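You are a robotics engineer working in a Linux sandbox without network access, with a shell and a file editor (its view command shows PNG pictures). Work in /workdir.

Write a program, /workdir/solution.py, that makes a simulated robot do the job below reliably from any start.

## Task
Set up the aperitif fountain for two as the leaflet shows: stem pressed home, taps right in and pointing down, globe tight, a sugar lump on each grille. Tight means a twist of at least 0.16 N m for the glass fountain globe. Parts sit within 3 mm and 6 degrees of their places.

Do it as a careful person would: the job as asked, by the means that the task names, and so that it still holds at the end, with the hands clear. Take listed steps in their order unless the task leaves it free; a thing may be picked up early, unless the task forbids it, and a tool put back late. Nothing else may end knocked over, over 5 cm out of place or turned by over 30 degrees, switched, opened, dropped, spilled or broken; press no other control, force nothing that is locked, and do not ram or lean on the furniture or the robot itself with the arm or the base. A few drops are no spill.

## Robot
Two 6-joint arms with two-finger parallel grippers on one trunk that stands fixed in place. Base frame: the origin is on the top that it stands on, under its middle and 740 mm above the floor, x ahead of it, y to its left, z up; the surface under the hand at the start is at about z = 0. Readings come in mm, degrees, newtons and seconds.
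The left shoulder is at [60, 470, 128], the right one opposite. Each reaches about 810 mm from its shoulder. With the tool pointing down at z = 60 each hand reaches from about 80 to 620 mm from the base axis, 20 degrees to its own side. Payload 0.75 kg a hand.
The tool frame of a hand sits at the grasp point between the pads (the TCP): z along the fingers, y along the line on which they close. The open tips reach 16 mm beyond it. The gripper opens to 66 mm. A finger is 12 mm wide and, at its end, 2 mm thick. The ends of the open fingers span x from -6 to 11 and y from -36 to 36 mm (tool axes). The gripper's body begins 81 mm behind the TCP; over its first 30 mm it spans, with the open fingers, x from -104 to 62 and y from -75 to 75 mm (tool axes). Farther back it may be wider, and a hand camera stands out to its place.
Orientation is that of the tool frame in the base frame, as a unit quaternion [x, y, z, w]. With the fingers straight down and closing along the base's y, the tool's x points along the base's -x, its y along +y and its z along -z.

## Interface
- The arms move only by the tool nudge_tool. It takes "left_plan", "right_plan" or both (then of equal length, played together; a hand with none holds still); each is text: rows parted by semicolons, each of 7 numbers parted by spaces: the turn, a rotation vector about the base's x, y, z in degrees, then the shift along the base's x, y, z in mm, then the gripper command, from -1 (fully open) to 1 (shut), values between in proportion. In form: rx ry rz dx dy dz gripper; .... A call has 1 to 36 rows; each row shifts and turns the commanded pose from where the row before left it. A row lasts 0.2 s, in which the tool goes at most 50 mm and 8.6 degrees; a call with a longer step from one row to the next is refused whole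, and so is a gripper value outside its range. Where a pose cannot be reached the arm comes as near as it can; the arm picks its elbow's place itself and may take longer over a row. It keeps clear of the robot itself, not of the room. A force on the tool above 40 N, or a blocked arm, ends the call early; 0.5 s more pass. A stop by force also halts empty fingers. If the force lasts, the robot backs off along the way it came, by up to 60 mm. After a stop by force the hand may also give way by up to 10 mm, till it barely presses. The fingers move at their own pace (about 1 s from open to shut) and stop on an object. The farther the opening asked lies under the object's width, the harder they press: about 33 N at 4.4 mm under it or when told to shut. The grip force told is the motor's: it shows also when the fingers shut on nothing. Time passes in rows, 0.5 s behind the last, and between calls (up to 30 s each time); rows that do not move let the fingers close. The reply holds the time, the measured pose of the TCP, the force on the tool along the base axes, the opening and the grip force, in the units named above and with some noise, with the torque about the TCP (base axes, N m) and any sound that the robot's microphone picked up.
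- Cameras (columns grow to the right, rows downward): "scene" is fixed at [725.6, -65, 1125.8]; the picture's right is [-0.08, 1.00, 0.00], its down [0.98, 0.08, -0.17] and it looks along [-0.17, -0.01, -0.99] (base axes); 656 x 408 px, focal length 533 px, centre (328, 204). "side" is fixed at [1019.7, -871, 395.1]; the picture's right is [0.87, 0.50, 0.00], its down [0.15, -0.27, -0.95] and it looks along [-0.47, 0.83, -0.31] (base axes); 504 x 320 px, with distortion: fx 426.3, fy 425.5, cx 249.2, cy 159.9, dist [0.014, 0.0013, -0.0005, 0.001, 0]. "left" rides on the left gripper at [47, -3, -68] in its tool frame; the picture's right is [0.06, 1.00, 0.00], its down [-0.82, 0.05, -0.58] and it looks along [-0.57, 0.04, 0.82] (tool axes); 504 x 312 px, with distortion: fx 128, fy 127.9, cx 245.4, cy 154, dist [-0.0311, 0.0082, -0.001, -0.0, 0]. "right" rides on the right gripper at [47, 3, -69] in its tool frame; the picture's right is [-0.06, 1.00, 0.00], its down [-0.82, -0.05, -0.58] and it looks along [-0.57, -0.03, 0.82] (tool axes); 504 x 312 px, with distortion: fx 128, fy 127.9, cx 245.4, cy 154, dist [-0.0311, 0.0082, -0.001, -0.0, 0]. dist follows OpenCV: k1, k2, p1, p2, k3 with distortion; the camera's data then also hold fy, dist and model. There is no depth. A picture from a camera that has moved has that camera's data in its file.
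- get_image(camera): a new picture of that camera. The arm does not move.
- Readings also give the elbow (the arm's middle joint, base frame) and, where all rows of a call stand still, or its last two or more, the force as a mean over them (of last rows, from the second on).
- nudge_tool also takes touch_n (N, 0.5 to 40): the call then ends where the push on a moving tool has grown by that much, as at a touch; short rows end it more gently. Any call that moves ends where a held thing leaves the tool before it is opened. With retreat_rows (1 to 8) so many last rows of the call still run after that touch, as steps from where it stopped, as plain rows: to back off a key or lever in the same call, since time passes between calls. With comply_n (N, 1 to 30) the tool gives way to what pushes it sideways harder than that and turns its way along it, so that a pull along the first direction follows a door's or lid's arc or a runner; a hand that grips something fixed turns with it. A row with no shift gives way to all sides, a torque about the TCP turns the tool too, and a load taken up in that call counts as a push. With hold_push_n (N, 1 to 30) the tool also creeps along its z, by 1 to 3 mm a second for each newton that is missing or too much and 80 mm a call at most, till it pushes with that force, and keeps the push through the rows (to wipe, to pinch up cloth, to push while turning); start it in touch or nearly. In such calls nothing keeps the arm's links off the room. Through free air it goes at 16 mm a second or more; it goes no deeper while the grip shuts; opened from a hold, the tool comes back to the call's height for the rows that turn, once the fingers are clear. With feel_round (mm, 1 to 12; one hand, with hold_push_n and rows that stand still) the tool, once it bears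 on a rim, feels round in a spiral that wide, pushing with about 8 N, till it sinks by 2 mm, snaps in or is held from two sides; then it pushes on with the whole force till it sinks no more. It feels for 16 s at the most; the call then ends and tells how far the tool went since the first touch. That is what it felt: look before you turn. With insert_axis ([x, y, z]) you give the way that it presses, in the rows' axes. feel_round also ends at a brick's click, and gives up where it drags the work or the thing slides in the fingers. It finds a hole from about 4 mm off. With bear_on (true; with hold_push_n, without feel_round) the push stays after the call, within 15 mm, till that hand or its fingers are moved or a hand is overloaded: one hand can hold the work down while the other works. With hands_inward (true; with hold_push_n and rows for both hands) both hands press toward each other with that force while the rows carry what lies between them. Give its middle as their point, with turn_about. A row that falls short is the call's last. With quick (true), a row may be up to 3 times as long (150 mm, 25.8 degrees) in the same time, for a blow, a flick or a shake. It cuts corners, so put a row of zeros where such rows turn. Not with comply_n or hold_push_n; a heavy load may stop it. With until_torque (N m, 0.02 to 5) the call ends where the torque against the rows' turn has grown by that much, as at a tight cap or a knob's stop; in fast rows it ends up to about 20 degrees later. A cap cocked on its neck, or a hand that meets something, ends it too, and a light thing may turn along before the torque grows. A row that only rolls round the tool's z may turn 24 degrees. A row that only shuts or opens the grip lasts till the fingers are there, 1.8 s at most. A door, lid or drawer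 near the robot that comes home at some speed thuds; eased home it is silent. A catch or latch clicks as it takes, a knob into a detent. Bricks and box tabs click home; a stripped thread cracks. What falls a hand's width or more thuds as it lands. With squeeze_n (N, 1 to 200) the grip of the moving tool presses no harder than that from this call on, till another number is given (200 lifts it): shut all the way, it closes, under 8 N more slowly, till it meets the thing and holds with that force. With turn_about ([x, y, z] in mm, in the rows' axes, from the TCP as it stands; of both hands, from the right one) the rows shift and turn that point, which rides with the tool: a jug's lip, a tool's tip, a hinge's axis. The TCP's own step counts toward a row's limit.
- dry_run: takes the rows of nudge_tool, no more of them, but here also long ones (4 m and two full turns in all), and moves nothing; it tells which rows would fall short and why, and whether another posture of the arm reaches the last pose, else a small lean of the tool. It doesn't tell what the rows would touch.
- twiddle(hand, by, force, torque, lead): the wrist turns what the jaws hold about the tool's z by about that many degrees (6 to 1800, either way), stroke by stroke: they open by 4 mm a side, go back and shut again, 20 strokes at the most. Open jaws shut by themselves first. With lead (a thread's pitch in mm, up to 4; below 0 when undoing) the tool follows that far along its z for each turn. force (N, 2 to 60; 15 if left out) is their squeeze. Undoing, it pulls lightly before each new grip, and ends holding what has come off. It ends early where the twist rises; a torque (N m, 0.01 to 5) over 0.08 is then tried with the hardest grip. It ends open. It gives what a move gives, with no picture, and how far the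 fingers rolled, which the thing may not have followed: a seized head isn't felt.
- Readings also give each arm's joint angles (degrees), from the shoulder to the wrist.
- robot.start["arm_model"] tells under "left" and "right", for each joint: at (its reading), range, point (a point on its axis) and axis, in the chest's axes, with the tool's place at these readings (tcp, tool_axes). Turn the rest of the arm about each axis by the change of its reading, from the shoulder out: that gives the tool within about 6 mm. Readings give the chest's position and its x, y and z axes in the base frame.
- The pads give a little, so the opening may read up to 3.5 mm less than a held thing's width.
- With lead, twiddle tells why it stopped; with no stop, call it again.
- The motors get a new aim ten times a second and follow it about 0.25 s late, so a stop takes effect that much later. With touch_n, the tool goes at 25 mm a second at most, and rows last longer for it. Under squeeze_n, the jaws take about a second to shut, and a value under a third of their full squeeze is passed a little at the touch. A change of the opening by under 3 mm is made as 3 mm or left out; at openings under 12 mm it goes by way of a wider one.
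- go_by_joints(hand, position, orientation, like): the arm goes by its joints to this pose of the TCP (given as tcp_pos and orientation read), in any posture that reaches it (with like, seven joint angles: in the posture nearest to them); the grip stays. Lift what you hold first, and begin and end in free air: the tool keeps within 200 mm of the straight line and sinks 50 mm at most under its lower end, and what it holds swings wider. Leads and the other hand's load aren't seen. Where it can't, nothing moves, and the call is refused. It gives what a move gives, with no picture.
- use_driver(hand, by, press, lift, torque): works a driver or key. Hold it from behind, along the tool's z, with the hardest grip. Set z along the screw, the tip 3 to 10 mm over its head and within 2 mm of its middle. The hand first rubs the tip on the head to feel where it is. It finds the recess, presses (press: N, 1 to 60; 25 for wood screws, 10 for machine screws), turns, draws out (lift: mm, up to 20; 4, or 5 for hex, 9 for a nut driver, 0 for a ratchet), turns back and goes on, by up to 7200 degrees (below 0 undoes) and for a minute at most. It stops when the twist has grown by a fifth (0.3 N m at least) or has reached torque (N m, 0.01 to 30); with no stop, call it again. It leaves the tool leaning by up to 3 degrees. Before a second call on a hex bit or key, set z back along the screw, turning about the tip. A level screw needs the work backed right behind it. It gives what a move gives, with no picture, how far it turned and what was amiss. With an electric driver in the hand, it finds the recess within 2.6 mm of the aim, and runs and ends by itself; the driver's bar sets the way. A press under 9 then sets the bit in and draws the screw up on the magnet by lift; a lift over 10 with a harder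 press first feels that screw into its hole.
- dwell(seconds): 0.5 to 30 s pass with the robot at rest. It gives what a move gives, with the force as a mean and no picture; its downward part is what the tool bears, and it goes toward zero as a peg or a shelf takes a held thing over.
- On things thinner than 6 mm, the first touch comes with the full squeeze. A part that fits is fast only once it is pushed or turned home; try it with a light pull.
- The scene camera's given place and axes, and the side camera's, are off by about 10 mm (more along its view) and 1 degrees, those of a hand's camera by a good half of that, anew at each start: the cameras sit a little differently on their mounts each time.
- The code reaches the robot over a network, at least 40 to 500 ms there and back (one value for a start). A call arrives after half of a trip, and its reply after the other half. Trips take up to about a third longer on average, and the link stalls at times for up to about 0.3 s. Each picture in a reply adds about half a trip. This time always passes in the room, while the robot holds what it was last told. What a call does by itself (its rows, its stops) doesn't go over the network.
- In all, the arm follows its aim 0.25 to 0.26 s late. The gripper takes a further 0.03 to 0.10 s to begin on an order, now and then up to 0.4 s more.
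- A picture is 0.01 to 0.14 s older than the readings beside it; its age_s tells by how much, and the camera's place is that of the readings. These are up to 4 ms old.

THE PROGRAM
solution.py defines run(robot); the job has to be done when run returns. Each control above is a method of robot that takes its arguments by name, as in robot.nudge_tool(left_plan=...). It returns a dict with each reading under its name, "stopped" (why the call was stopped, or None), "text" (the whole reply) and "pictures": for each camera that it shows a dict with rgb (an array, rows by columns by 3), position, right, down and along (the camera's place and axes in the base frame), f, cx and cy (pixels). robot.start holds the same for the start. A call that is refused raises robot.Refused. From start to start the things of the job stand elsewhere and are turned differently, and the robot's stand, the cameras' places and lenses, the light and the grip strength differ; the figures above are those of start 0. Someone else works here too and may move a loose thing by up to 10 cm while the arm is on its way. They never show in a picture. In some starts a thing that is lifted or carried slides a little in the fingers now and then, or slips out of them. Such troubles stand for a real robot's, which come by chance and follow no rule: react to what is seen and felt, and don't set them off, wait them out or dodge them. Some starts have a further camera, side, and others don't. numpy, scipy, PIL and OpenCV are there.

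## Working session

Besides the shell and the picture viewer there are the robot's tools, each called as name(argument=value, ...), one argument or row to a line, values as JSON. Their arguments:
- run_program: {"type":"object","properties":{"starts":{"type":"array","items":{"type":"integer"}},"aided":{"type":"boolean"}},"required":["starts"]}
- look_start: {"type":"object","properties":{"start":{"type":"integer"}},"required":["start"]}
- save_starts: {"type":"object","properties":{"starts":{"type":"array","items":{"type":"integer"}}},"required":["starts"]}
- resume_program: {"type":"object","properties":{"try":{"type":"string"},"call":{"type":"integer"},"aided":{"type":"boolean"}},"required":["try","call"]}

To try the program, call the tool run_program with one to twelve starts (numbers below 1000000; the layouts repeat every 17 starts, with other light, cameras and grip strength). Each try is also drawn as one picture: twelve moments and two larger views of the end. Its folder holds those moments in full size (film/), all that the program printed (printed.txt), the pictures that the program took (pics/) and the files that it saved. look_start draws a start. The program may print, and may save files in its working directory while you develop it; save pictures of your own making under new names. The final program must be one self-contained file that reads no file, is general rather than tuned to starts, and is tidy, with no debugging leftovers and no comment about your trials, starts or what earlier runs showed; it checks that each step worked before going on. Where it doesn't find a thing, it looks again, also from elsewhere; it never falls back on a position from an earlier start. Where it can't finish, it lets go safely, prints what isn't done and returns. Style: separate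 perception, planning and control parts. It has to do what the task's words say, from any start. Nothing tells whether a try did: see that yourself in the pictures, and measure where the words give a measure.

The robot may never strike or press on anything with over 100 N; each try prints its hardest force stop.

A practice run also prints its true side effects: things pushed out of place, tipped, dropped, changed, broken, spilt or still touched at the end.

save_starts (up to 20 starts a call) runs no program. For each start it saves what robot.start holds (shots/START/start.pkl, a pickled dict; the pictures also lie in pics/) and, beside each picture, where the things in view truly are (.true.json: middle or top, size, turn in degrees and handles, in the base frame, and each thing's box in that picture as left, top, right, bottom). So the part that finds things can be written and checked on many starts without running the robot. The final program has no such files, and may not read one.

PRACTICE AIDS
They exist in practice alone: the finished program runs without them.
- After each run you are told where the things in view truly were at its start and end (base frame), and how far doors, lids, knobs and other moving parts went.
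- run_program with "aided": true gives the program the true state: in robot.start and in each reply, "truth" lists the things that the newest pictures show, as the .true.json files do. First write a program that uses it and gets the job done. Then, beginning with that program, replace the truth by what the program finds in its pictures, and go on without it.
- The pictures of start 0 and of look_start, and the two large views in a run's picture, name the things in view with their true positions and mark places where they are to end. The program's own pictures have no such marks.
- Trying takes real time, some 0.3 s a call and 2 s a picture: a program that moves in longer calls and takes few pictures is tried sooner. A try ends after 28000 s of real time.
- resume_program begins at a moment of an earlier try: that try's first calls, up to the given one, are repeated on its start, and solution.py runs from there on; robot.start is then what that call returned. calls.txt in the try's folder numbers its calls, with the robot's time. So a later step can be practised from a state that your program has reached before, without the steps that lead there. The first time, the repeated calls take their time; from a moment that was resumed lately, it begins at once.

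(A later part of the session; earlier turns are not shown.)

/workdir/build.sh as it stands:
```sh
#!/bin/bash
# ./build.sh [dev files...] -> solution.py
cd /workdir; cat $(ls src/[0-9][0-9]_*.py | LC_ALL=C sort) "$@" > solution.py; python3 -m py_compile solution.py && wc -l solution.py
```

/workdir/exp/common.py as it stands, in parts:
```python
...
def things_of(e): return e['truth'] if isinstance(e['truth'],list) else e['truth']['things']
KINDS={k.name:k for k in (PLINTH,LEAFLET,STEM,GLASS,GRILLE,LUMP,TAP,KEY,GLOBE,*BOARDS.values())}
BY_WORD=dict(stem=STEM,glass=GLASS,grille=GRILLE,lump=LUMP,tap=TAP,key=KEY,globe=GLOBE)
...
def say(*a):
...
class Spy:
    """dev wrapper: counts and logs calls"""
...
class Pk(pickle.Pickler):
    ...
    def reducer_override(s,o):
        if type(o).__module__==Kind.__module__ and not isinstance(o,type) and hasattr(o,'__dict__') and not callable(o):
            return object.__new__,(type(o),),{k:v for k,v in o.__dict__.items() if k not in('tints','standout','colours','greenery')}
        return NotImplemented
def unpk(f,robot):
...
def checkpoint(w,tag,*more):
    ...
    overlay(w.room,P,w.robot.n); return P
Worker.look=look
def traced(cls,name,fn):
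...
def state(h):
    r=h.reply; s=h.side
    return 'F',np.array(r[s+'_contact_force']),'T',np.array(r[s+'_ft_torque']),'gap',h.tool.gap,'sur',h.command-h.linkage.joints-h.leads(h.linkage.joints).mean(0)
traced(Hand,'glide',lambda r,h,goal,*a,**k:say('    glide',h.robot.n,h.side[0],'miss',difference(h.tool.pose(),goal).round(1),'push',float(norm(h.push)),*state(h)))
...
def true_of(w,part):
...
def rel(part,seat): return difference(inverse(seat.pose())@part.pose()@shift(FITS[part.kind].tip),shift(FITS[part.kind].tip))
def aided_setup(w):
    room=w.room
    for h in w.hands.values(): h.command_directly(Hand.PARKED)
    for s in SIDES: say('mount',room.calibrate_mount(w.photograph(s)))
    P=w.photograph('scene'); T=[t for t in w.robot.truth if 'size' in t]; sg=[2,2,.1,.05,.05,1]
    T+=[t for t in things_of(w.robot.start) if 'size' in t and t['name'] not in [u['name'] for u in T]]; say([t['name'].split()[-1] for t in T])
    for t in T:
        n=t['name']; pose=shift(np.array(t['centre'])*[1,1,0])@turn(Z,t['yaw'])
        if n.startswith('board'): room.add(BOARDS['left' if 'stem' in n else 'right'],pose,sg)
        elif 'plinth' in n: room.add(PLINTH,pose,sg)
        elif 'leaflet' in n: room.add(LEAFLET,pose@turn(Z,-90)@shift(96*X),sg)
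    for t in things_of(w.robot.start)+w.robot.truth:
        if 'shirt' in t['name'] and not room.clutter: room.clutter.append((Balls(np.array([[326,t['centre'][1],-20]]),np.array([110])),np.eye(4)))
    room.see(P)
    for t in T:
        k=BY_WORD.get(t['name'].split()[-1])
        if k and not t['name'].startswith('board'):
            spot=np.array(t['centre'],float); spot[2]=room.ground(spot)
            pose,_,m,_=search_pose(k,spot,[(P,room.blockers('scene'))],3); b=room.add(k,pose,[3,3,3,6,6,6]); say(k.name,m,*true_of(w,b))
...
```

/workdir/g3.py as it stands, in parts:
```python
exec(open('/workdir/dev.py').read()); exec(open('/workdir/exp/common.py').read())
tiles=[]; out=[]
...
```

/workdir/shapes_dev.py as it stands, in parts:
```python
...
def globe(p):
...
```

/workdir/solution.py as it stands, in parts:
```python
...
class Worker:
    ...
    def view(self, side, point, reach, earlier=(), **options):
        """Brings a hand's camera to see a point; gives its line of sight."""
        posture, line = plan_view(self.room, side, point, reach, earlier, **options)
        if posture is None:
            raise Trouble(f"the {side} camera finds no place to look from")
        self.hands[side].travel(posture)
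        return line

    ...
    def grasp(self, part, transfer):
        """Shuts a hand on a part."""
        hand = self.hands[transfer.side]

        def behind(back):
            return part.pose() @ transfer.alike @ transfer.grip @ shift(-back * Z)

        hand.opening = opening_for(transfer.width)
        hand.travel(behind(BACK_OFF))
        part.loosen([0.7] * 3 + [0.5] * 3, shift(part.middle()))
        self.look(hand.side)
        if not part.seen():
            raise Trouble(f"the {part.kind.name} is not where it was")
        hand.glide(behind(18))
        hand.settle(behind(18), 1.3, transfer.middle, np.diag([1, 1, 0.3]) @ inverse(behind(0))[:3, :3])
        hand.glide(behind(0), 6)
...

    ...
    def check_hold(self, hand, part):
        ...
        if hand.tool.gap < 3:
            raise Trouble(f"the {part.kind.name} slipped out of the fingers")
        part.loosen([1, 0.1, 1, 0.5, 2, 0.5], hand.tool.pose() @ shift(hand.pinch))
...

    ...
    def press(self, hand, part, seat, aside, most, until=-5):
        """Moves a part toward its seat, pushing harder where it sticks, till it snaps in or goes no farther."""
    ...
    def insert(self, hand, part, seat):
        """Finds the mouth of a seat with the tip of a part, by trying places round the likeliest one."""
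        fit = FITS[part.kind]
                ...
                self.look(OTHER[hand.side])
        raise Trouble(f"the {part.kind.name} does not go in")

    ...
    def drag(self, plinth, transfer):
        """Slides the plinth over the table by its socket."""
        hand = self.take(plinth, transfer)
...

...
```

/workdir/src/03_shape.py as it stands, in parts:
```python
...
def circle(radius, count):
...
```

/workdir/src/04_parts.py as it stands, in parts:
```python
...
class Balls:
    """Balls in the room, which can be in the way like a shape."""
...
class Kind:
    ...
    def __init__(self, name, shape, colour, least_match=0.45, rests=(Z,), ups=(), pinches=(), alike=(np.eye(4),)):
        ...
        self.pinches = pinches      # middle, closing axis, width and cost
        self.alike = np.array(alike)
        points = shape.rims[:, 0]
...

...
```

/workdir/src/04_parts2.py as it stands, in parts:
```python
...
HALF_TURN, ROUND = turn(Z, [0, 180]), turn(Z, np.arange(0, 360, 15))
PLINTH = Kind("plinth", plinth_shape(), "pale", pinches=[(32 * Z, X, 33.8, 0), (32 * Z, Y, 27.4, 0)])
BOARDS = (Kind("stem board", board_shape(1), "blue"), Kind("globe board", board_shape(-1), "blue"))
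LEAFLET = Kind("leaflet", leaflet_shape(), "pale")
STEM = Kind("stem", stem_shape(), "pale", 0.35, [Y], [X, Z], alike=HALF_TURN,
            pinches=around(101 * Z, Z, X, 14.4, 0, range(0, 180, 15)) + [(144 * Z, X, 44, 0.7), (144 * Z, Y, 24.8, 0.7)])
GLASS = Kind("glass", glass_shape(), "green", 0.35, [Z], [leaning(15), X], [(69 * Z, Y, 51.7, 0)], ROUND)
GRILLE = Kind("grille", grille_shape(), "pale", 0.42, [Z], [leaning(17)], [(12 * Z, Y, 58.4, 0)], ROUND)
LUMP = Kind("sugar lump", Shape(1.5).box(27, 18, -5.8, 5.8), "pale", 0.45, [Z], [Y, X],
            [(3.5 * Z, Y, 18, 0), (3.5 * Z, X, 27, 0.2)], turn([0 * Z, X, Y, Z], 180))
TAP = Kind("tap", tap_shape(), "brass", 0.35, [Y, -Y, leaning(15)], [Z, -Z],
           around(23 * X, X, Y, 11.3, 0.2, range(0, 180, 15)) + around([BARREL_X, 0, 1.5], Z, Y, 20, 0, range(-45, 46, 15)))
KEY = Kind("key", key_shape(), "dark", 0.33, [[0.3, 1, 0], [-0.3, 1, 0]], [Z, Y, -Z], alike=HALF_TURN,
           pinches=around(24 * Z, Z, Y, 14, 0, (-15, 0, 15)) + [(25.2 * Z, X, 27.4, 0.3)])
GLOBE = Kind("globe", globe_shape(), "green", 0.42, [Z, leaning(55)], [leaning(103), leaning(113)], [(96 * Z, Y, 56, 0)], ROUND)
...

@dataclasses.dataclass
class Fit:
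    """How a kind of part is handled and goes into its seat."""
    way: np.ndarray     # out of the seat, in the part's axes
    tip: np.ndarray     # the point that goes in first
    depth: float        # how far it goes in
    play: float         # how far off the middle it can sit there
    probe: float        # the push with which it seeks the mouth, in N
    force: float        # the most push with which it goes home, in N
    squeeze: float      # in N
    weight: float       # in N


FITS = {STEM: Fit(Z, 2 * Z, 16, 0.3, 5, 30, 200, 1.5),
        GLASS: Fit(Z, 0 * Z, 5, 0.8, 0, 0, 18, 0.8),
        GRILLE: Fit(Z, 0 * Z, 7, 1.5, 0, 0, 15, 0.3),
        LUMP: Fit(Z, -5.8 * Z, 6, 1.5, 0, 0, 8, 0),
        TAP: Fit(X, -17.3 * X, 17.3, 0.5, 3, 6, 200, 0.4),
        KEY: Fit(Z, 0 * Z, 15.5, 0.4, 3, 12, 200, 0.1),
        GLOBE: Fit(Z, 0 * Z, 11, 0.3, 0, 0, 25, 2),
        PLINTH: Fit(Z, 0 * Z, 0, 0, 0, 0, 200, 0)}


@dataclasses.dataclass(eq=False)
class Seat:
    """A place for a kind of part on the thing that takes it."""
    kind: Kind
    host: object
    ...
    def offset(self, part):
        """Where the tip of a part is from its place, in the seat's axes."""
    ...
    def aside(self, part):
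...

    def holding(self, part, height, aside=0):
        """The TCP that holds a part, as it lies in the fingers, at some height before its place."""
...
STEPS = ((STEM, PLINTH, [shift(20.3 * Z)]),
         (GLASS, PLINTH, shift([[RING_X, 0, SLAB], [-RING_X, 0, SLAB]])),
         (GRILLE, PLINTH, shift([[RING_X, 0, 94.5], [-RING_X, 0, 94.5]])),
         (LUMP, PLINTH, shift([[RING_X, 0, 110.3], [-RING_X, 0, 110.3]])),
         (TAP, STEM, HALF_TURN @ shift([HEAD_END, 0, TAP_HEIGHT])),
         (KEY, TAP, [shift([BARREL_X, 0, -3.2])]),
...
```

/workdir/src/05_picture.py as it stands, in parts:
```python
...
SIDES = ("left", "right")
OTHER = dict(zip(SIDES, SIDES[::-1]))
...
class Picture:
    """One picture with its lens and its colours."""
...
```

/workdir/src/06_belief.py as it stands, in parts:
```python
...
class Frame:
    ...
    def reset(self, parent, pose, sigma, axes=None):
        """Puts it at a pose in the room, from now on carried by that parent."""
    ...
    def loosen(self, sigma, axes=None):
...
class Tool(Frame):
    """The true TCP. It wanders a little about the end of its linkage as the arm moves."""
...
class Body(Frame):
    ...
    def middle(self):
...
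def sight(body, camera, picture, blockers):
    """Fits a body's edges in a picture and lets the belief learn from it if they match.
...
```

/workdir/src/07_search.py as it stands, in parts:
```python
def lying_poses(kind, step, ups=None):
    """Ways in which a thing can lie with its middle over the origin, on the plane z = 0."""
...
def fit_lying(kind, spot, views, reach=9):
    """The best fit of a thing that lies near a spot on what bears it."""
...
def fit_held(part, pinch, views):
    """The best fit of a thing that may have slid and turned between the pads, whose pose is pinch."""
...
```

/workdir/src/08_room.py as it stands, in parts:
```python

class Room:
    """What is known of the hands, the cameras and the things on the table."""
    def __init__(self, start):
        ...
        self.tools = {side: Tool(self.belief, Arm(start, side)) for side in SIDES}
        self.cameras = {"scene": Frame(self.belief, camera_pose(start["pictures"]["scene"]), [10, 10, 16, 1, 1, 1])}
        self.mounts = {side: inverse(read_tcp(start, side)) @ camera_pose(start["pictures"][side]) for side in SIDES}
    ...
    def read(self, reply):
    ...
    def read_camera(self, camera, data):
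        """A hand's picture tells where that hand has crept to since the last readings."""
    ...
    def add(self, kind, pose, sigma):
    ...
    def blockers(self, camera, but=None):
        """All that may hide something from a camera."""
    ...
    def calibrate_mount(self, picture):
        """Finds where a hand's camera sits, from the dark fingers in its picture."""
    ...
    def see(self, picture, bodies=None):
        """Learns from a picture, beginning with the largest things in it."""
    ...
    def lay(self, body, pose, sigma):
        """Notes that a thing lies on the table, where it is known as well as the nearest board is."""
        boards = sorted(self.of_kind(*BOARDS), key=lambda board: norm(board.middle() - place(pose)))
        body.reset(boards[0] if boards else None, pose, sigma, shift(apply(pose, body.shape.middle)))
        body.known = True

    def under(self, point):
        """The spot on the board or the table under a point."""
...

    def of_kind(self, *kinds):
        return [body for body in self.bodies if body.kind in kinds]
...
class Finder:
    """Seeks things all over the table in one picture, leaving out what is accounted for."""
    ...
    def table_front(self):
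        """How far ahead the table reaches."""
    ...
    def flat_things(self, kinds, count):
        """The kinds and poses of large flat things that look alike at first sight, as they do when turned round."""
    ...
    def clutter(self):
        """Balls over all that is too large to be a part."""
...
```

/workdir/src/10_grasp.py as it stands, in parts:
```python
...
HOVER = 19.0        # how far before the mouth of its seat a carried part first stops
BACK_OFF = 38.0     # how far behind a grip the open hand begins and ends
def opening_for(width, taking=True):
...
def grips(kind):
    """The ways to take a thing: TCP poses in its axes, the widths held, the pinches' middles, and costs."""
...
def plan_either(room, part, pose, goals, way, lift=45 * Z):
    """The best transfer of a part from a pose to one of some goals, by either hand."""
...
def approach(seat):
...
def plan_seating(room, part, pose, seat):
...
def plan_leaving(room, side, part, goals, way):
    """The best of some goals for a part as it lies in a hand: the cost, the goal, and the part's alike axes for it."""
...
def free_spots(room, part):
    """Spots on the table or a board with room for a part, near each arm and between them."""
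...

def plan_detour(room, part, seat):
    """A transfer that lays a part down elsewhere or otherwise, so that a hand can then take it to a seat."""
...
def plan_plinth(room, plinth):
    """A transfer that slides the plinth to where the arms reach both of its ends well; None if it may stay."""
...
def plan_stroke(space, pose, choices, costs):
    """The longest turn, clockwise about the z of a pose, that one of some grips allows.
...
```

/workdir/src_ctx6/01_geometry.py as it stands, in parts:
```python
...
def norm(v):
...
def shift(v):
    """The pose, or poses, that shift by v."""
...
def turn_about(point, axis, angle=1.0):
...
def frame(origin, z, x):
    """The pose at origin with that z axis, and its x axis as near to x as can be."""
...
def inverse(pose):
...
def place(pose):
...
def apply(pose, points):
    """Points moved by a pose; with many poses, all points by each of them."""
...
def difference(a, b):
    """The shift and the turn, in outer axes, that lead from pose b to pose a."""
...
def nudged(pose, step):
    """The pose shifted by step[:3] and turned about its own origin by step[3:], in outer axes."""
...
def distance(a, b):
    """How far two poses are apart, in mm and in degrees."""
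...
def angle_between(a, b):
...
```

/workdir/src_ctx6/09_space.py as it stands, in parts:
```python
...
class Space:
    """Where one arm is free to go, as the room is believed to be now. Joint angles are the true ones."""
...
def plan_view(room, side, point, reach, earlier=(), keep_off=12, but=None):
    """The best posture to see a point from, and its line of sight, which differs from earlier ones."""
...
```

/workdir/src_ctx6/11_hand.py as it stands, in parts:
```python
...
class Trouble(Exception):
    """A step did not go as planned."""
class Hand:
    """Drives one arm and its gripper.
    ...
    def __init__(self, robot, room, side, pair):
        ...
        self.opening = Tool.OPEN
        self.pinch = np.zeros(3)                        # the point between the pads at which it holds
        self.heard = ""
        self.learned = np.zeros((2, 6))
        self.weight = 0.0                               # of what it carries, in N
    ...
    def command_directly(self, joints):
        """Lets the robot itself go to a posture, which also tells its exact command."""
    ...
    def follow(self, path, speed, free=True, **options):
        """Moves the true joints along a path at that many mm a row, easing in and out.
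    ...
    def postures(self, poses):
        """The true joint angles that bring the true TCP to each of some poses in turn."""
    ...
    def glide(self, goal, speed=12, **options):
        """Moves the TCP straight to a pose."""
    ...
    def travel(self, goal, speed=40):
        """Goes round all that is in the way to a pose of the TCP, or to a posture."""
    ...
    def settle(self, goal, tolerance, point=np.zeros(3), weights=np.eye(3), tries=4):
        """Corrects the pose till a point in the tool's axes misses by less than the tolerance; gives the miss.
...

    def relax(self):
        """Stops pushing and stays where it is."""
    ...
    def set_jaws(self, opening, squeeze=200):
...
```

```bash
cd /workdir && python3 - <<'E'
import re
p='src/11_hand.py'; s=open(p).read()
s=s.replace('''    def relax(self):''','''    def press(self, goal, way, point, most, force=0.0, lead=2.5):
        """Feels its way to a pose from the side of way, pushing harder where it sticks, up to some force.

        It ends early at a sound. Gives how far a point in the tool's axes still is from its goal.
        """
        def height():
            return (apply(self.tool.pose(), point) - apply(goal, point)) @ way

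        self.push_point, self.heard, gap = point, "", self.tool.gap
        for _ in range(30):
            before = height()
            if before < 0.3 or self.heard:
                break
            self.push = -force * way
            if self.glide(shift(way * (before - lead)) @ goal, 3, free=False) or abs(self.tool.gap - gap) > 2.5:
                raise Trouble(f"what the {self.side} hand pressed came loose in its fingers")
            if before - height() < 0.6:
                if force >= most:
                    break
                force = min(force + max(1.5, most / 6), most)
        return height()

    def back_off(self):
        self.glide(self.tool.pose() @ shift(-BACK_OFF * Z), 8, free=False)

    def relax(self):''')
s=s.replace('''        self.pinch = np.zeros(3)                        # the point between the pads at which it holds
''','''        self.pinch = np.zeros(3)                        # the point between the pads at which it holds
        self.match = 0.0                                # how well its camera has shown what it holds
''')
open(p,'w').write(s)

p='src/08_room.py'; s=open(p).read()
s=s.replace('''    def of_kind(self, *kinds):''','''    def held_by(self, side):
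        return next((body for body in self.bodies if body.parent is self.tools[side]), None)

    def of_kind(self, *kinds):''')
s=s.replace('''        boards = sorted(self.of_kind(*BOARDS), key=lambda board: norm(board.middle() - place(pose)))
        body.reset(boards[0] if boards else None, pose, sigma, shift(apply(pose, body.shape.middle)))
        body.known = True
''','''        body.reset(self.landmark(place(pose)), pose, sigma, shift(apply(pose, body.shape.middle)))
        body.known = True

    def landmark(self, point):
        """The nearest board, or else the fixed camera."""
        return min(self.of_kind(*BOARDS), key=lambda board: norm(board.middle() - point), default=self.cameras["scene"])
''')
open(p,'w').write(s)
E
cat > src/12_job.py <<'E'


class Scout:
    """Brings the cameras to where they show what has to be known."""

    PARTS = (GRILLE, GRILLE, STEM, GLOBE, TAP, TAP, GLASS, GLASS, LUMP, LUMP, KEY, KEY)     # the plainest first
    GUESSED = [3, 3, 4, 8, 8, 8]

    def __init__(self, robot):
        self.robot = robot
        self.room = Room(robot.start)
        self.hands = {}
        self.hands.update((side, Hand(robot, self.room, side, self.hands)) for side in SIDES)
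        self.plinth, self.parts, self.seats = None, [], []

    def photograph(self, camera):
        data = self.robot.get_image(camera=camera)["pictures"][camera]
        self.room.read_camera(camera, data)
        return Picture(camera, data)

    def look(self, camera, bodies=None):
        picture = self.photograph(camera)
        self.room.see(picture, bodies)
        return picture

    def park(self, *sides):
        for hand in (self.hands[side] for side in sides):
            if np.abs(hand.linkage.joints - Hand.PARKED).max() > 10:
                hand.travel(Hand.PARKED + hand.linkage.offsets)

    def view(self, side, point, reach, earlier=(), **options):
        """Brings a hand's camera to see a point; gives its line of sight."""
        posture, line = plan_view(self.room, side, point, reach, earlier, **options)
        if posture is None:
            raise Trouble(f"the {side} camera finds no place to look from")
        self.hands[side].travel(posture)
        return line

    def outlooks(self):
        """Pictures of the whole table: from the fixed camera, then from above one area after the other."""
        self.park(*SIDES)
        yield self.look("scene")
        for x, y in itertools.product((560, 370), (330, -330, 110, -110)):
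            side = SIDES[int(y < 0)]
            self.park(OTHER[side])
            self.view(side, np.array([x, y, 0.0]), 230)
            yield self.look(side)

    def loose(self, kind=None):
        """The parts that are not in a seat."""
        seated = [seat.part for seat in self.seats]
        return [part for part in self.parts if part not in seated and kind in (None, part.kind)]

    def survey(self):
        """Moves the arms out of the view, and finds all that lies on the table."""
        room = self.room
        for hand in self.hands.values():
            hand.command_directly(Hand.PARKED)
        for side in SIDES:
            if not any(room.calibrate_mount(self.photograph(side)) for _ in range(3)):
                raise Trouble(f"the {side} camera does not show its fingers")
        picture = self.photograph("scene")
        finder = Finder(room, picture)
        room.front = finder.table_front()
        for kind, pose in finder.flat_things(BOARDS, 2):
            room.add(kind, pose, ROUGHLY_FLAT)
        self.plinth = room.add(PLINTH, np.eye(4), ROUGHLY_FLAT)
        self.find_plinth(itertools.chain([picture], self.outlooks()))
        for side in SIDES:
            self.look(side)
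        finder = Finder(room, picture)
        leaflet = finder.leaflet()
        if leaflet is not None:
            room.add(LEAFLET, leaflet, np.zeros(6))
        room.clutter = finder.clutter()
        self.parts = [room.add(kind, np.eye(4), np.zeros(6)) for kind in self.PARTS]
        self.guess_parts(picture)

    def find_plinth(self, pictures):
        """Finds the plinth in one of some pictures. Once things stand on it, its ends must not be mixed up."""
        plinth, former = self.plinth, self.plinth.pose()
        plinth.known = False
        for picture in pictures:
            for _, pose in Finder(self.room, picture).flat_things([PLINTH], 1):
                if any(seat.part for seat in self.seats):
                    pose = min(pose @ HALF_TURN, key=lambda turned: distance(turned, former)[1])
                plinth.reset(None, pose, ROUGHLY_FLAT)
                plinth.known = True
                self.room.see(picture)
                return
        raise Trouble("the plinth is nowhere to be seen")

    def guess_parts(self, picture, first=None, shunned=()):
        """Assigns the parts that have not been seen from close by to what a picture shows."""
        unsure = sorted((part for part in self.loose() if not part.inspected), key=lambda part: part is not first)
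        for part in unsure:
            part.known = False
        finder = Finder(self.room, picture)
        for part in unsure:
            pose = finder.part(part.kind, shunned if part is first else ())
            if pose is not None:
                self.room.lay(part, pose, self.GUESSED)

    def fit(self, part, views):
        """Fits a part that lies about where it is believed to be; tells whether it is there."""
        part.known = False
        views = [(picture, [b for b in blockers if b[0] is not part.shape]) for picture, blockers in views]
        pose, match, _ = fit_lying(part.kind, self.room.under(part.middle()), views)
        part.known, part.inspected = True, match > part.kind.least_match
        if part.inspected:
            self.room.lay(part, pose, [1.5] * 3 + [3] * 3)
            self.room.see(views[-1][0], [part])
        return part.inspected

    def inspect(self, part):
        """Looks at a part from close by and from two sides; gives the pictures."""
        room, side, size = self.room, SIDES[int(part.middle()[1] < 0)], part.shape.radius
        landmark, lines, taken = room.landmark(part.middle()), [], []
        self.park(OTHER[side])
        part.known = False
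        room.clutter.append((Balls(room.under(part.middle())[None], np.array([min(2 * size, 110)])), np.eye(4)))
        try:
            for _ in range(2):
                lines.append(self.view(side, part.middle(), 80 + 1.1 * size, lines))
                picture = self.look(side)
                taken.append((picture, inverse(landmark.pose()) @ picture.pose, room.blockers(side)))
        finally:
            room.clutter.pop()
        for picture, pose, _ in taken:
            picture.pose = landmark.pose() @ pose
        views = [(picture, blockers) for picture, _, blockers in taken]
        if self.fit(part, views):
            for other in self.loose():
                if other.known and not other.inspected and norm(other.middle() - part.middle()) < 40 + size + other.shape.radius:
                    self.fit(other, views)
                    other.inspected = False
        return taken[0][0]

    def locate(self, part):
        """Makes sure of where a loose part is, and seeks it all over the table if it is not where it was."""
        outlooks, shunned = self.outlooks(), []
        for _ in range(16):
            if part.known:
                close_up, spot = self.inspect(part), part.middle()
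                if part.inspected:
                    return
                shunned.append(spot)
                part.known = False
                pose = Finder(self.room, close_up).part(part.kind, shunned[:-1], spot) if len(shunned) % 2 else None
            else:
                picture = next(outlooks, None)
                if picture is None:
                    break
                if picture.camera == "scene":
                    self.guess_parts(picture, part, shunned)
                pose = None if part.known else Finder(self.room, picture).part(part.kind, shunned)
            if pose is not None:
                self.room.lay(part, pose, self.GUESSED)
        raise Trouble(f"a {part.kind.name} is nowhere to be seen")


class Worker(Scout):
    """Takes, carries and fits single things."""

    PECKS = [np.zeros(3), np.zeros(3), *circle(1.2, 5)[[0, 2, 4, 1, 3]], *circle(2.4, 8)[[0, 3, 6, 1, 4, 7, 2, 5]]]

    def grasp(self, part, transfer):
        """Shuts a hand on a part."""
        hand = self.hands[transfer.side]

        def behind(back):
            return part.pose() @ transfer.alike @ transfer.grip @ shift(-back * Z)

        def make_sure():
            part.loosen([0.7] * 3 + [0.5] * 3, shift(part.middle()))
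            self.look(hand.side)
            return part.seen()

        self.park(OTHER[hand.side])
        hand.opening = opening_for(transfer.width)
        hand.travel(behind(BACK_OFF))
        if not make_sure():
            raise Trouble(f"the {part.kind.name} is not where it was")
        hand.glide(behind(18))
        if make_sure():
            hand.settle(behind(18), 1.3, transfer.middle, np.diag([1, 1, 0.3]) @ inverse(behind(0))[:3, :3])
            hand.glide(behind(0), 6)
            if hand.settle(behind(0), 1.5, transfer.middle, tries=3) < 3.5:
                hand.set_jaws(0, FITS[part.kind].squeeze)
                if abs(hand.tool.gap + 1 - transfer.width) < 3.5:
                    return hand
        hand.set_jaws(opening_for(transfer.width))
        hand.back_off()
        raise Trouble(f"the fingers did not get hold of the {part.kind.name} as planned")

    def take(self, part, transfer):
        """Shuts a hand on a part, which the pads line up and which then goes with them."""
        hand = self.grasp(part, transfer)
        pinch, planned = hand.tool.pose() @ shift(transfer.middle), transfer.grip @ shift(transfer.middle)
        slip = difference(inverse(pinch) @ part.pose() @ transfer.alike @ planned, np.eye(4)) * [1, 0, 1, 0, 1, 0]
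        part.reset(hand.tool, pinch @ nudged(np.eye(4), slip) @ inverse(planned), [1, 0.4, 1, 1.5, 2.5, 1.5], pinch)
        hand.pinch, hand.match = transfer.middle, 0.0
        return hand

    def lift(self, part, transfer):
        hand = self.take(part, transfer)
        hand.weight = FITS[part.kind].weight
        hand.glide(shift(transfer.lift) @ hand.tool.pose(), 14, free=False)
        self.check_hold(hand, part)
        return hand

    def check_hold(self, hand, part):
        """Sees how a part lies in the fingers, where it may have slid; tells whether it was seen."""
        if hand.tool.gap < 3:
            raise Trouble(f"the {part.kind.name} slipped out of the fingers")
        pinch = hand.tool.pose() @ shift(hand.pinch)
        part.loosen([1, 0.1, 1, 0.5, 2, 0.5], pinch)
        picture = self.look(hand.side)
        if not part.seen() or part.match < hand.match - 0.12:
            pose, match, _ = fit_held(part, pinch, [(picture, self.room.blockers(hand.side, part))])
            if match > max(part.match or 0, part.kind.least_match) + 0.04:
                part.reset(hand.tool, pose, [1.5, 0.5, 1.5, 1.5, 3, 1.5], pinch)
                self.room.see(picture, [part])
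        hand.match = part.match if part.seen() else hand.match
        return part.seen()

    def let_go(self, hand, part, host):
        hand.weight = 0
        hand.relax()
        part.reset(host, part.pose(), [1] * 3 + [2] * 3, shift(part.middle()))
        hand.set_jaws(opening_for(hand.tool.gap + 1, False))
        hand.back_off()

    def put_down(self, hand, part, goal=None):
        """Lays a held part down: in a pose, or else on any free spot."""
        if goal is None:
            goal, alike = plan_laying_down(self.room, hand.side, part)
            if goal is None:
                raise Trouble(f"there is no room for the {part.kind.name}")
            part.reset(hand.tool, part.pose() @ alike, [1] * 6, shift(part.middle()))
        hand.travel(shift(25 * Z) @ goal @ inverse(part.local), 30)
        self.check_hold(hand, part)
        hand.glide(shift(7 * Z) @ goal @ inverse(part.local), 6)
        hand.press(shift(-6 * Z) @ goal @ inverse(part.local), Z, hand.pinch, 1.5)
        self.let_go(hand, part, self.room.landmark(part.middle()))
        part.inspected = False

    def line_up(self, hand, part, seat, height, aside=0, tolerance=0.7):
        fit = FITS[part.kind]
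        weights = (np.eye(3) - 0.75 * np.outer(fit.way, fit.way)) @ inverse(seat.pose())[:3, :3]
        hand.settle(seat.holding(part, height, aside), tolerance, apply(part.local, fit.tip), weights, 5)

    def watch(self, hand, part, seat, lines):
        """Brings the other hand's camera to see the mouth of a seat across some earlier lines of sight."""
        fit = FITS[part.kind]
        mouth = apply(seat.pose(), fit.tip + fit.way * (fit.depth + 8))
        own = mouth - place(self.room.cameras[hand.side].pose())
        lines.append(self.view(OTHER[hand.side], mouth, 115, [seat.way(), (lines or [own])[-1]], keep_off=22, but=part))

    def measure(self, hand, part):
        """Sees a held part and the plinth with both hands' cameras."""
        seen = [self.check_hold(hand, part), self.plinth.seen()]
        self.look(OTHER[hand.side])
        if not (seen[0] or part.seen()) or not (seen[1] or self.plinth.seen()):
            raise Trouble(f"the {part.kind.name} or the plinth is not where it should be")

    def insert(self, hand, part, seat):
        """Finds the mouth of a seat with the tip of a part, by trying places round the likeliest one."""
        fit, lines = FITS[part.kind], []
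        hand.travel(seat.holding(part, fit.depth + HOVER), 30)
        self.check_hold(hand, part)
        hand.glide(seat.holding(part, fit.depth + 9))
        for count, peck in enumerate(apply(frame(np.zeros(3), fit.way, Y), self.PECKS)):
            if count % 4 == 0:
                self.watch(hand, part, seat, lines)
            if count == 0:
                self.look(OTHER[hand.side])
                self.line_up(hand, part, seat, fit.depth + 5, tolerance=1.2)
            self.measure(hand, part)
            self.line_up(hand, part, seat, fit.depth + 3, peck)
            hand.press(seat.holding(part, fit.inside - 1.5, peck), seat.way(), apply(part.local, fit.tip), fit.probe, lead=2)
            if seat.height(part) < fit.inside:
                return
            hand.relax()
            hand.glide(seat.holding(part, fit.depth + 4), 4, free=False)
            self.jolted(seat)
        raise Trouble(f"the {part.kind.name} does not go in")

    def jolted(self, seat):
        """Allows for what a touch may have done to the plinth and to a tap in its socket."""
        self.plinth.loosen([0.5, 0.5, 0, 0, 0, 0.3])
        if seat.host.kind is TAP:
            seat.host.loosen([0.3] * 3 + [0.7] * 3, seat.host.pose())

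    def press_home(self, hand, part, seat):
        """Pushes a part to the end of its seat; tells whether it snapped in."""
        fit = FITS[part.kind]
        hand.press(seat.holding(part, -5, seat.aside(part)), seat.way(), apply(part.local, fit.tip), fit.force, lead=3)
        self.jolted(seat)
        return bool(hand.heard)

    def drag(self, transfer):
        """Slides the plinth over the table by its socket."""
        hand, plinth = self.take(self.plinth, transfer), self.plinth
        goal, force = transfer.goal @ transfer.grip, 7
        goal[2, 3], hand.push_point = hand.tool.pose()[2, 3], hand.pinch
        for _ in range(7):
            before, rest = hand.tool.pose(), difference(goal, hand.tool.pose())
            size = max(norm(rest[:2]), 2 * abs(rest[5]))
            if size < 8:
                break
            hand.push = force * rest[:3] * [1, 1, 0] / size
            hand.glide(nudged(before, rest * min(1, 25 / size)), 8, free=False)
            force += 3 * (distance(hand.tool.pose(), before)[0] < 0.6 * norm(rest[:2]) * min(1, 25 / size))
        hand.relax()
        hand.set_jaws(opening_for(transfer.width))
        plinth.reset(None, frame(place(plinth.pose()) * [1, 1, 0], Z, plinth.pose()[:3, 0]), [4, 4, 0.3, 0.1, 0.1, 5])
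        self.look(hand.side)
        hand.back_off()
        self.look(hand.side)

    def stroke(self, hand, seat, start, sweep, limits=None):
        """Turns a hand clockwise about a seat, till the twist passes the limit of a piece of the way.

        Gives the twists that were read, and the postures that lead back.
        """
        axis = seat.pose()
        arc = hand.postures(turn_about(place(axis), axis[:3, 2], -np.arange(0, sweep + 1, 3.0)) @ start)
        twists = []
        for first in range(1, len(arc) - 2, 3):
            hand.follow(arc[first:first + 3], 18, free=False)
            twists.append(hand.reply[hand.side + "_ft_torque"][2])
            if limits is not None and len(twists) > 1 and np.all(twists[-2:] > limits[len(twists) - 2:len(twists)]):
                break
        hand.relax()
        return np.array(twists), arc[3 * len(twists)::-1]

    def screw(self, globe, seat):
        """Turns the globe down its stud, stroke by stroke, till it resists with more than the twist asked for."""
        poses, _, _, costs = grips(GLOBE)
        at = seat.pose() @ shift(3 * Z)
        plans = {side: plan_stroke(Space(self.room, side, [globe], alone=True), at, poses, costs) for side in SIDES}
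        side = max(SIDES, key=lambda side: plans[side][1])
        hand, (grip, sweep) = self.hands[side], plans[side]
        if sweep < 27:
            raise Trouble("no hand can turn the globe")
        self.park(OTHER[side])
        hand.opening = Tool.OPEN
        hand.travel(at @ grip @ shift(-BACK_OFF * Z))
        self.view(OTHER[side], apply(at, 10 * Z), 170, [Z], keep_off=70, but=globe)
        free, turned, tight = [], 0, False
        while not tight and turned < 2200:
            self.plinth.loosen([1, 1, 0, 0, 0, 1])
            globe.loosen([0.2, 0.2, 1, 0.2, 0.2, 0])
            for camera in SIDES:
                self.look(camera)
            start = seat.pose() @ shift(Z * seat.height(globe)) @ grip
            hand.glide(start, 25)
            hand.settle(start, 1.5)
            if free:
                hand.set_jaws(0, 13 + max(0, turned - 1250) / 40)
            limits = np.quantile(free, 0.3, 0) + TIGHT if free else None
            twists, way_back = self.stroke(hand, seat, start, sweep, limits)
            hand.set_jaws(Tool.OPEN)
            hand.follow(way_back, 30)
            turned += 9 * len(twists) * bool(free)
            tight = bool(free) and np.all(twists[-2:] > limits[len(twists) - 2:len(twists)]) and seat.height(globe) < 2
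            if len(twists) == sweep // 9:
                free.append(twists)
        hand.back_off()
        if not tight:
            raise Trouble("the globe does not get tight")


class Job(Worker):
    """Does the steps of the leaflet in their order, checks each, and mends what goes wrong."""

    MOST_TROUBLES = 14

    def prepare(self):
        self.survey()
        for kind, host, places in STEPS:
            self.seats += [Seat(kind, body, local) for body in self.room.of_kind(host) for local in places]

    def place_plinth(self):
        transfer = plan_plinth(self.room, self.plinth)
        if transfer:
            self.drag(transfer)

    def choose(self, seats):
        """The part that is to go next into one of the open seats of a step, that seat, and the transfer."""
        parts = self.loose(seats[0].kind)
        for part in parts:
            if not part.inspected:
                self.locate(part)
        plans = {(part, seat): plan_seating(self.room, part, part.pose(), seat) for part in parts for seat in seats}
        pairs = min((list(zip(order, seats)) for order in itertools.permutations(parts, len(seats))),
                    key=lambda pairs: sum(min(plans[pair].cost, 20) for pair in pairs))
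        part, seat = min(pairs, key=lambda pair: plans[pair].cost)
        return part, seat, plans[part, seat]

    def fill(self, part, seat, transfer):
        """Takes a part to a seat, or lays it down where that is easier next time."""
        part.inspected = False
        detour = plan_detour(self.room, part, seat) if transfer.cost > 6 else transfer
        if detour.cost < transfer.cost - 2:
            return self.put_down(self.lift(part, detour), part, detour.goal)
        if not transfer.side:
            raise Trouble(f"no hand can take the {part.kind.name} to its place")
        hand = self.lift(part, transfer)
        seat.part = None
        cost, _, alike = plan_leaving(self.room, hand.side, part, seat.pose()[None], approach(seat))
        if cost > transfer.cost + 5:
            return self.put_down(hand, part)
        sweep = 0
        if part.kind is GLOBE:
            grip, sweep = plan_stroke(Space(self.room, hand.side, alone=True), seat.pose(), inverse(part.local)[None], np.zeros(1))
            alike = inverse(grip @ part.local) if sweep else alike
        part.reset(hand.tool, part.pose() @ alike, [1, 0.4, 1, 1, 2, 1], hand.tool.pose() @ shift(hand.pinch))
        self.insert(hand, part, seat)
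        snapped = self.press_home(hand, part, seat)
        if sweep > 8:
            hand.push = -2 * Z
            self.stroke(hand, seat, hand.tool.pose(), min(sweep, 45))
        self.let_go(hand, part, seat.host)
        seat.part, part.inspected = part, True
        self.confirm(seat, snapped)

    def confirm(self, seat, snapped=False):
        """Checks from several sides that a part sits as it should."""
        part, fit, lines = seat.part, FITS[seat.kind], []
        lengthwise, tilt = (0.3, 0.3) if snapped else (2.5, 2.5)
        part.reset(seat.host, seat.pose() @ shift(fit.way * fit.thread), [*np.maximum(fit.play, lengthwise * fit.way), *[tilt] * 3], seat.pose())
        sightings = 0
        for count, side in enumerate(SIDES * 2):
            if count > 1:
                lines.append(self.view(side, part.middle(), 100 + part.shape.radius, [Z, *lines], keep_off=22, but=part))
            self.look(side)
            sightings += part.seen()
            if sightings > 1 and seat.holds(part):
                break
        if not sightings:
            seat.part, part.known, part.inspected = None, False, False
        if not sightings or not seat.holds(part):
            raise Trouble(f"the {part.kind.name} does not sit right")
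        seat.done = not fit.thread

    def mend(self, seat):
        """Goes on with a part that is in its seat but not home."""
        part, fit = seat.part, FITS[seat.kind]
        if fit.thread and seat.holds(part):
            self.screw(part, seat)
            seat.done = True
            return
        within = seat.height(part) < fit.inside and fit.force > 5 and norm(seat.aside(part)) < 3
        way = seat.way() * (3 if within else fit.depth + 9)
        transfer = plan_either(self.room, part, part.pose(), seat.pose()[None], way, way)
        if not transfer.side:
            raise Trouble(f"no hand can get at the {part.kind.name}")
        if not within:
            transfer.cost = min(transfer.cost, 6)
            return self.fill(part, seat, transfer)
        hand = self.take(part, transfer)
        snapped = self.press_home(hand, part, seat)
        self.let_go(hand, part, seat.host)
        self.confirm(seat, snapped)

    def recover(self):
        """Empties the hands, takes them out of the way, and sees whether the plinth is where it was."""
        for side, hand in self.hands.items():
            hand.relax()
            part = self.room.held_by(side)
            if part and hand.tool.gap < 3:
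                self.room.lay(part, part.pose(), self.GUESSED)
                part.known, hand.weight = False, 0
            elif part:
                self.park(OTHER[side])
                nearest = min((seat for seat in self.seats if seat.kind is part.kind), key=lambda seat: norm(seat.offset(part)))
                if norm(nearest.offset(part)) < norm(approach(nearest)):
                    hand.glide(shift(approach(nearest) - nearest.way() * nearest.height(part)) @ hand.tool.pose(), 6, free=False)
                self.put_down(hand, part)
        self.park(*SIDES)
        self.look("scene")
        if not self.plinth.seen():
            self.find_plinth(self.outlooks())

    def advance(self):
        """Does the next thing that is to be done; tells whether there was any."""
        undone = [seat for seat in self.seats if not seat.done]
        seats = [seat for seat in undone if seat.kind is undone[0].kind]
        begun = [seat for seat in seats if seat.part]
        if begun:
            self.mend(begun[0])
        elif seats:
            self.fill(*self.choose(seats))
        return bool(seats)

    def run(self):
        self.prepare()
        self.place_plinth()
        troubles, troubled = 0, False
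        while troubles < self.MOST_TROUBLES:
            try:
                if troubled:
                    self.recover()
                troubled = False
                if not self.advance():
                    break
            except Trouble as trouble:
                print(f"Trouble: {trouble}.")
                troubles, troubled = troubles + 1, True
        self.park(*SIDES)
E
python3 - <<'E'
p='/workdir/src/04_parts2.py'; s=open(p).read()
a=s.index('@dataclasses.dataclass\nclass Fit'); b=s.index('@dataclasses.dataclass(eq=False)\nclass Seat')
s=s[:a]+'''@dataclasses.dataclass
class Fit:
    """How a kind of part is handled and goes into its seat."""
    way: np.ndarray     # out of the seat, in the part's axes
    tip: np.ndarray     # the point that goes in first
    depth: float        # how far it goes in
    inside: float       # how near to home it has to get to be surely past the seat's mouth
    play: float         # how far off the middle it can sit there
    probe: float        # the push with which it seeks the mouth, in N
    force: float        # the most push with which it goes home, in N
    squeeze: float      # in N
    weight: float       # in N
    thread: float = 0   # the last part of the way, which it has to be screwed


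FITS = {STEM: Fit(Z, 2 * Z, 16, 12.5, 0.3, 4.5, 30, 200, 1.5),
        GLASS: Fit(Z, 0 * Z, 5, 2.5, 0.8, 1.5, 1.5, 18, 0.8),
        GRILLE: Fit(Z, 0 * Z, 7, 3.5, 1.5, 1.5, 1.5, 15, 0.3),
        LUMP: Fit(Z, -5.8 * Z, 3, 3.5, 1.5, 1.5, 0, 8, 0),
        TAP: Fit(X, -17.3 * X, 17.3, 13.5, 0.5, 3, 6, 200, 0.4),
        KEY: Fit(Z, 0 * Z, 15.5, 12, 0.4, 3, 12, 200, 0.1),
        GLOBE: Fit(Z, 0 * Z, 11, 8, 0.3, 1.5, 1.5, 25, 2, 6),
        PLINTH: Fit(Z, 0 * Z, 0, 0, 0, 0, 0, 200, 0)}
TIGHT = 0.2     # the twist that makes the globe tight with some to spare, in N m


'''+s[b:]
s=s.replace('''    def holding(self, part, height, aside=0):''','''    def holds(self, part):
        """Whether a part sits well within the limits of the task, leaving aside what has to be screwed."""
        off = distance(part.pose(), self.pose())[1] if self.kind.alike is not ROUND else angle_between(part.pose()[:3, 2], self.way())
        return norm(self.aside(part)) < 2.3 and self.height(part) < 1.5 + FITS[self.kind].thread and off < 4.5

    def holding(self, part, height, aside=0):''')
s=s.replace("self.alike = np.array(alike)","self.alike = np.asarray(alike)")
open(p,'w').write(s)
p='/workdir/src/08_room.py'; s=open(p).read()
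s=s.replace('''class Room:''','''ROUGHLY_FLAT = [30, 30, 0.1, 0.05, 0.05, 2]     # how unsure the first pose of a thing is that lies flat on the table


class Room:''',1)
open(p,'w').write(s)
p='/workdir/src/10_grasp.py'; s=open(p).read()
s=s.replace('''def plan_detour(''','''def plan_laying_down(room, side, part):
    """A pose on a free spot for a held part, firmly lying if that can be, and the part's alike axes for it."""
    spots = shift(free_spots(room, part))[:, None]
    for ups in (part.kind.rests, part.kind.ups, [part.pose()[2, :3]]):
        goals = (spots @ lying_poses(part.kind, 20, ups)).reshape(-1, 4, 4)
        cost, goal, alike = plan_leaving(room, side, part, goals, 25 * Z)
        if cost < 12:
            return goal, alike
    return None, None


def plan_detour(''')
open(p,'w').write(s)
E
```

```text
(no output)
```

```bash
cd /workdir && python3 - <<'E'
p='exp/common.py'; s=open(p).read()
s=s.replace("*BOARDS.values()","*BOARDS").replace("('tints','standout','colours','greenery')","('tints','standout','colours','greenery','hues')")
s=s.replace("Worker.look=look","Scout.look=look")
a=s.index('def aided_setup'); s=s[:a]+'''def nm(k): return k.name.split()[-1]
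def before(cls,name,fn):
    f=getattr(cls,name)
    def g(*a,**k):
        fn(*a,**k); return f(*a,**k)
    setattr(cls,name,g)
def timed(name):
    f=globals()[name]
    def g(*a,**k):
        t=time.process_time(); r=f(*a,**k); t=time.process_time()-t
        if t>4: say('    slow',name,'%.0fs'%t)
        return r
    globals()[name]=g
for _n in ('plan_seating','plan_detour','plan_plinth','plan_view','plan_stroke','fit_lying','fit_held','plan_laying_down'): timed(_n)
before(Job,'advance',lambda w:checkpoint(w,'next'))
before(Job,'recover',lambda w:checkpoint(w,'recover'))
traced(Scout,'survey',lambda r,w:[say('survey',b.kind.name,b.known,*true_of(w,b)) for b in w.room.bodies if b.kind not in BOARDS])
traced(Scout,'fit',lambda r,w,part,views:say('  fit',w.robot.n,nm(part.kind),r,part.match,*true_of(w,part)))
traced(Job,'choose',lambda r,w,seats:say('choose',nm(r[0].kind),r[2].side,'cost',r[2].cost,'width',r[2].width,*(['tilt',float(angle_between((r[2].goal@r[2].grip)[:3,2],-Z)),'xup',float((r[2].goal@r[2].grip)[2,0])] if r[2].side else [])))
before(Worker,'drag',lambda w,tr:say('drag',tr.side,tr.cost,difference(tr.goal,w.plinth.pose())[[0,1,5]]))
traced(Worker,'drag',lambda r,w,tr:say('dragged',difference(tr.goal,w.plinth.pose())[[0,1,5]],*true_of(w,w.plinth)))
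traced(Worker,'lift',lambda r,w,part,tr:say('lifted',w.robot.n,nm(part.kind),difference(inverse(part.local),tr.grip).round(1),part.match,*true_of(w,part)))
traced(Worker,'measure',lambda r,w,hand,part:say('  measured',w.robot.n,*true_of(w,part)))
traced(Hand,'press',lambda r,h,*a,**k:say('  pressed',h.robot.n,'left',r,'push',float(norm(h.push)),h.heard))
traced(Worker,'insert',lambda r,w,hand,part,seat:say('inside',w.robot.n,rel(part,seat)))
traced(Worker,'press_home',lambda r,w,hand,part,seat:say('home',w.robot.n,rel(part,seat),r))
traced(Worker,'put_down',lambda r,w,hand,part,*a:say('put down',w.robot.n,*true_of(w,part)))
traced(Job,'confirm',lambda r,w,seat,*a:say('CONFIRMED',w.robot.n,nm(seat.kind),rel(seat.part,seat),*true_of(w,seat.part),'plinth',*true_of(w,w.plinth)))
traced(Worker,'stroke',lambda r,w,hand,seat,*a:say('stroke',w.robot.n,r[0],'h',float(seat.height(w.room.of_kind(GLOBE)[0])),*true_of(w,w.room.of_kind(GLOBE)[0])[:2],*true_of(w,w.plinth)[:2]))
_print=print
def print(*a): say('!!!!',*a); _print(*a)
def run(robot):
    spy=Spy(robot); t=time.time()
    try:
        if robot.start['t']>0:
            spy.n,w=unpk(open('/workdir/exp/resume.txt').read().split()[0],spy); w.room.read(robot.start)
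            w.prepare=w.place_plinth=lambda:None
            if 'recover' in open('/workdir/exp/resume.txt').read(): w.recover()
        else: w=Job(spy)
        main(w)
        say('END',[nm(s.kind) for s in w.seats if not s.done],'calls',spy.n,'real %.0f cpu %.0f'%(time.time()-t,time.process_time()))
    except Exception: traceback.print_exc(); say(traceback.format_exc())
    pickle.dump(spy.log,open('log.pkl','wb'))
def main(w): w.run()
'''
s=s.replace("{k:v for k,v in o.__dict__.items() if k not in(","{k:v for k,v in o.__dict__.items() if k not in('prepare','place_plinth',")
open(p,'w').write(s)
E
cat > exp/b1.py <<'E'
def main(w):
    w.prepare(); checkpoint(w,'surveyed'); w.place_plinth(); w.park(*SIDES); w.look('scene'); checkpoint(w,'next')
E
./build.sh exp/common.py exp/b1.py
cat > tr.sh <<'E'
#!/bin/bash
# ./tr.sh RUNPREFIX : short trace
for d in /workdir/runs/$1*; do echo "=== $d"; grep -v "^    glide\|^  look\|^    travel\|^    settle\|^    jaws\|^== check" $d/trace.txt | cut -c1-${2:-200}; done
E
chmod +x tr.sh
```

```text
2552 solution.py
```

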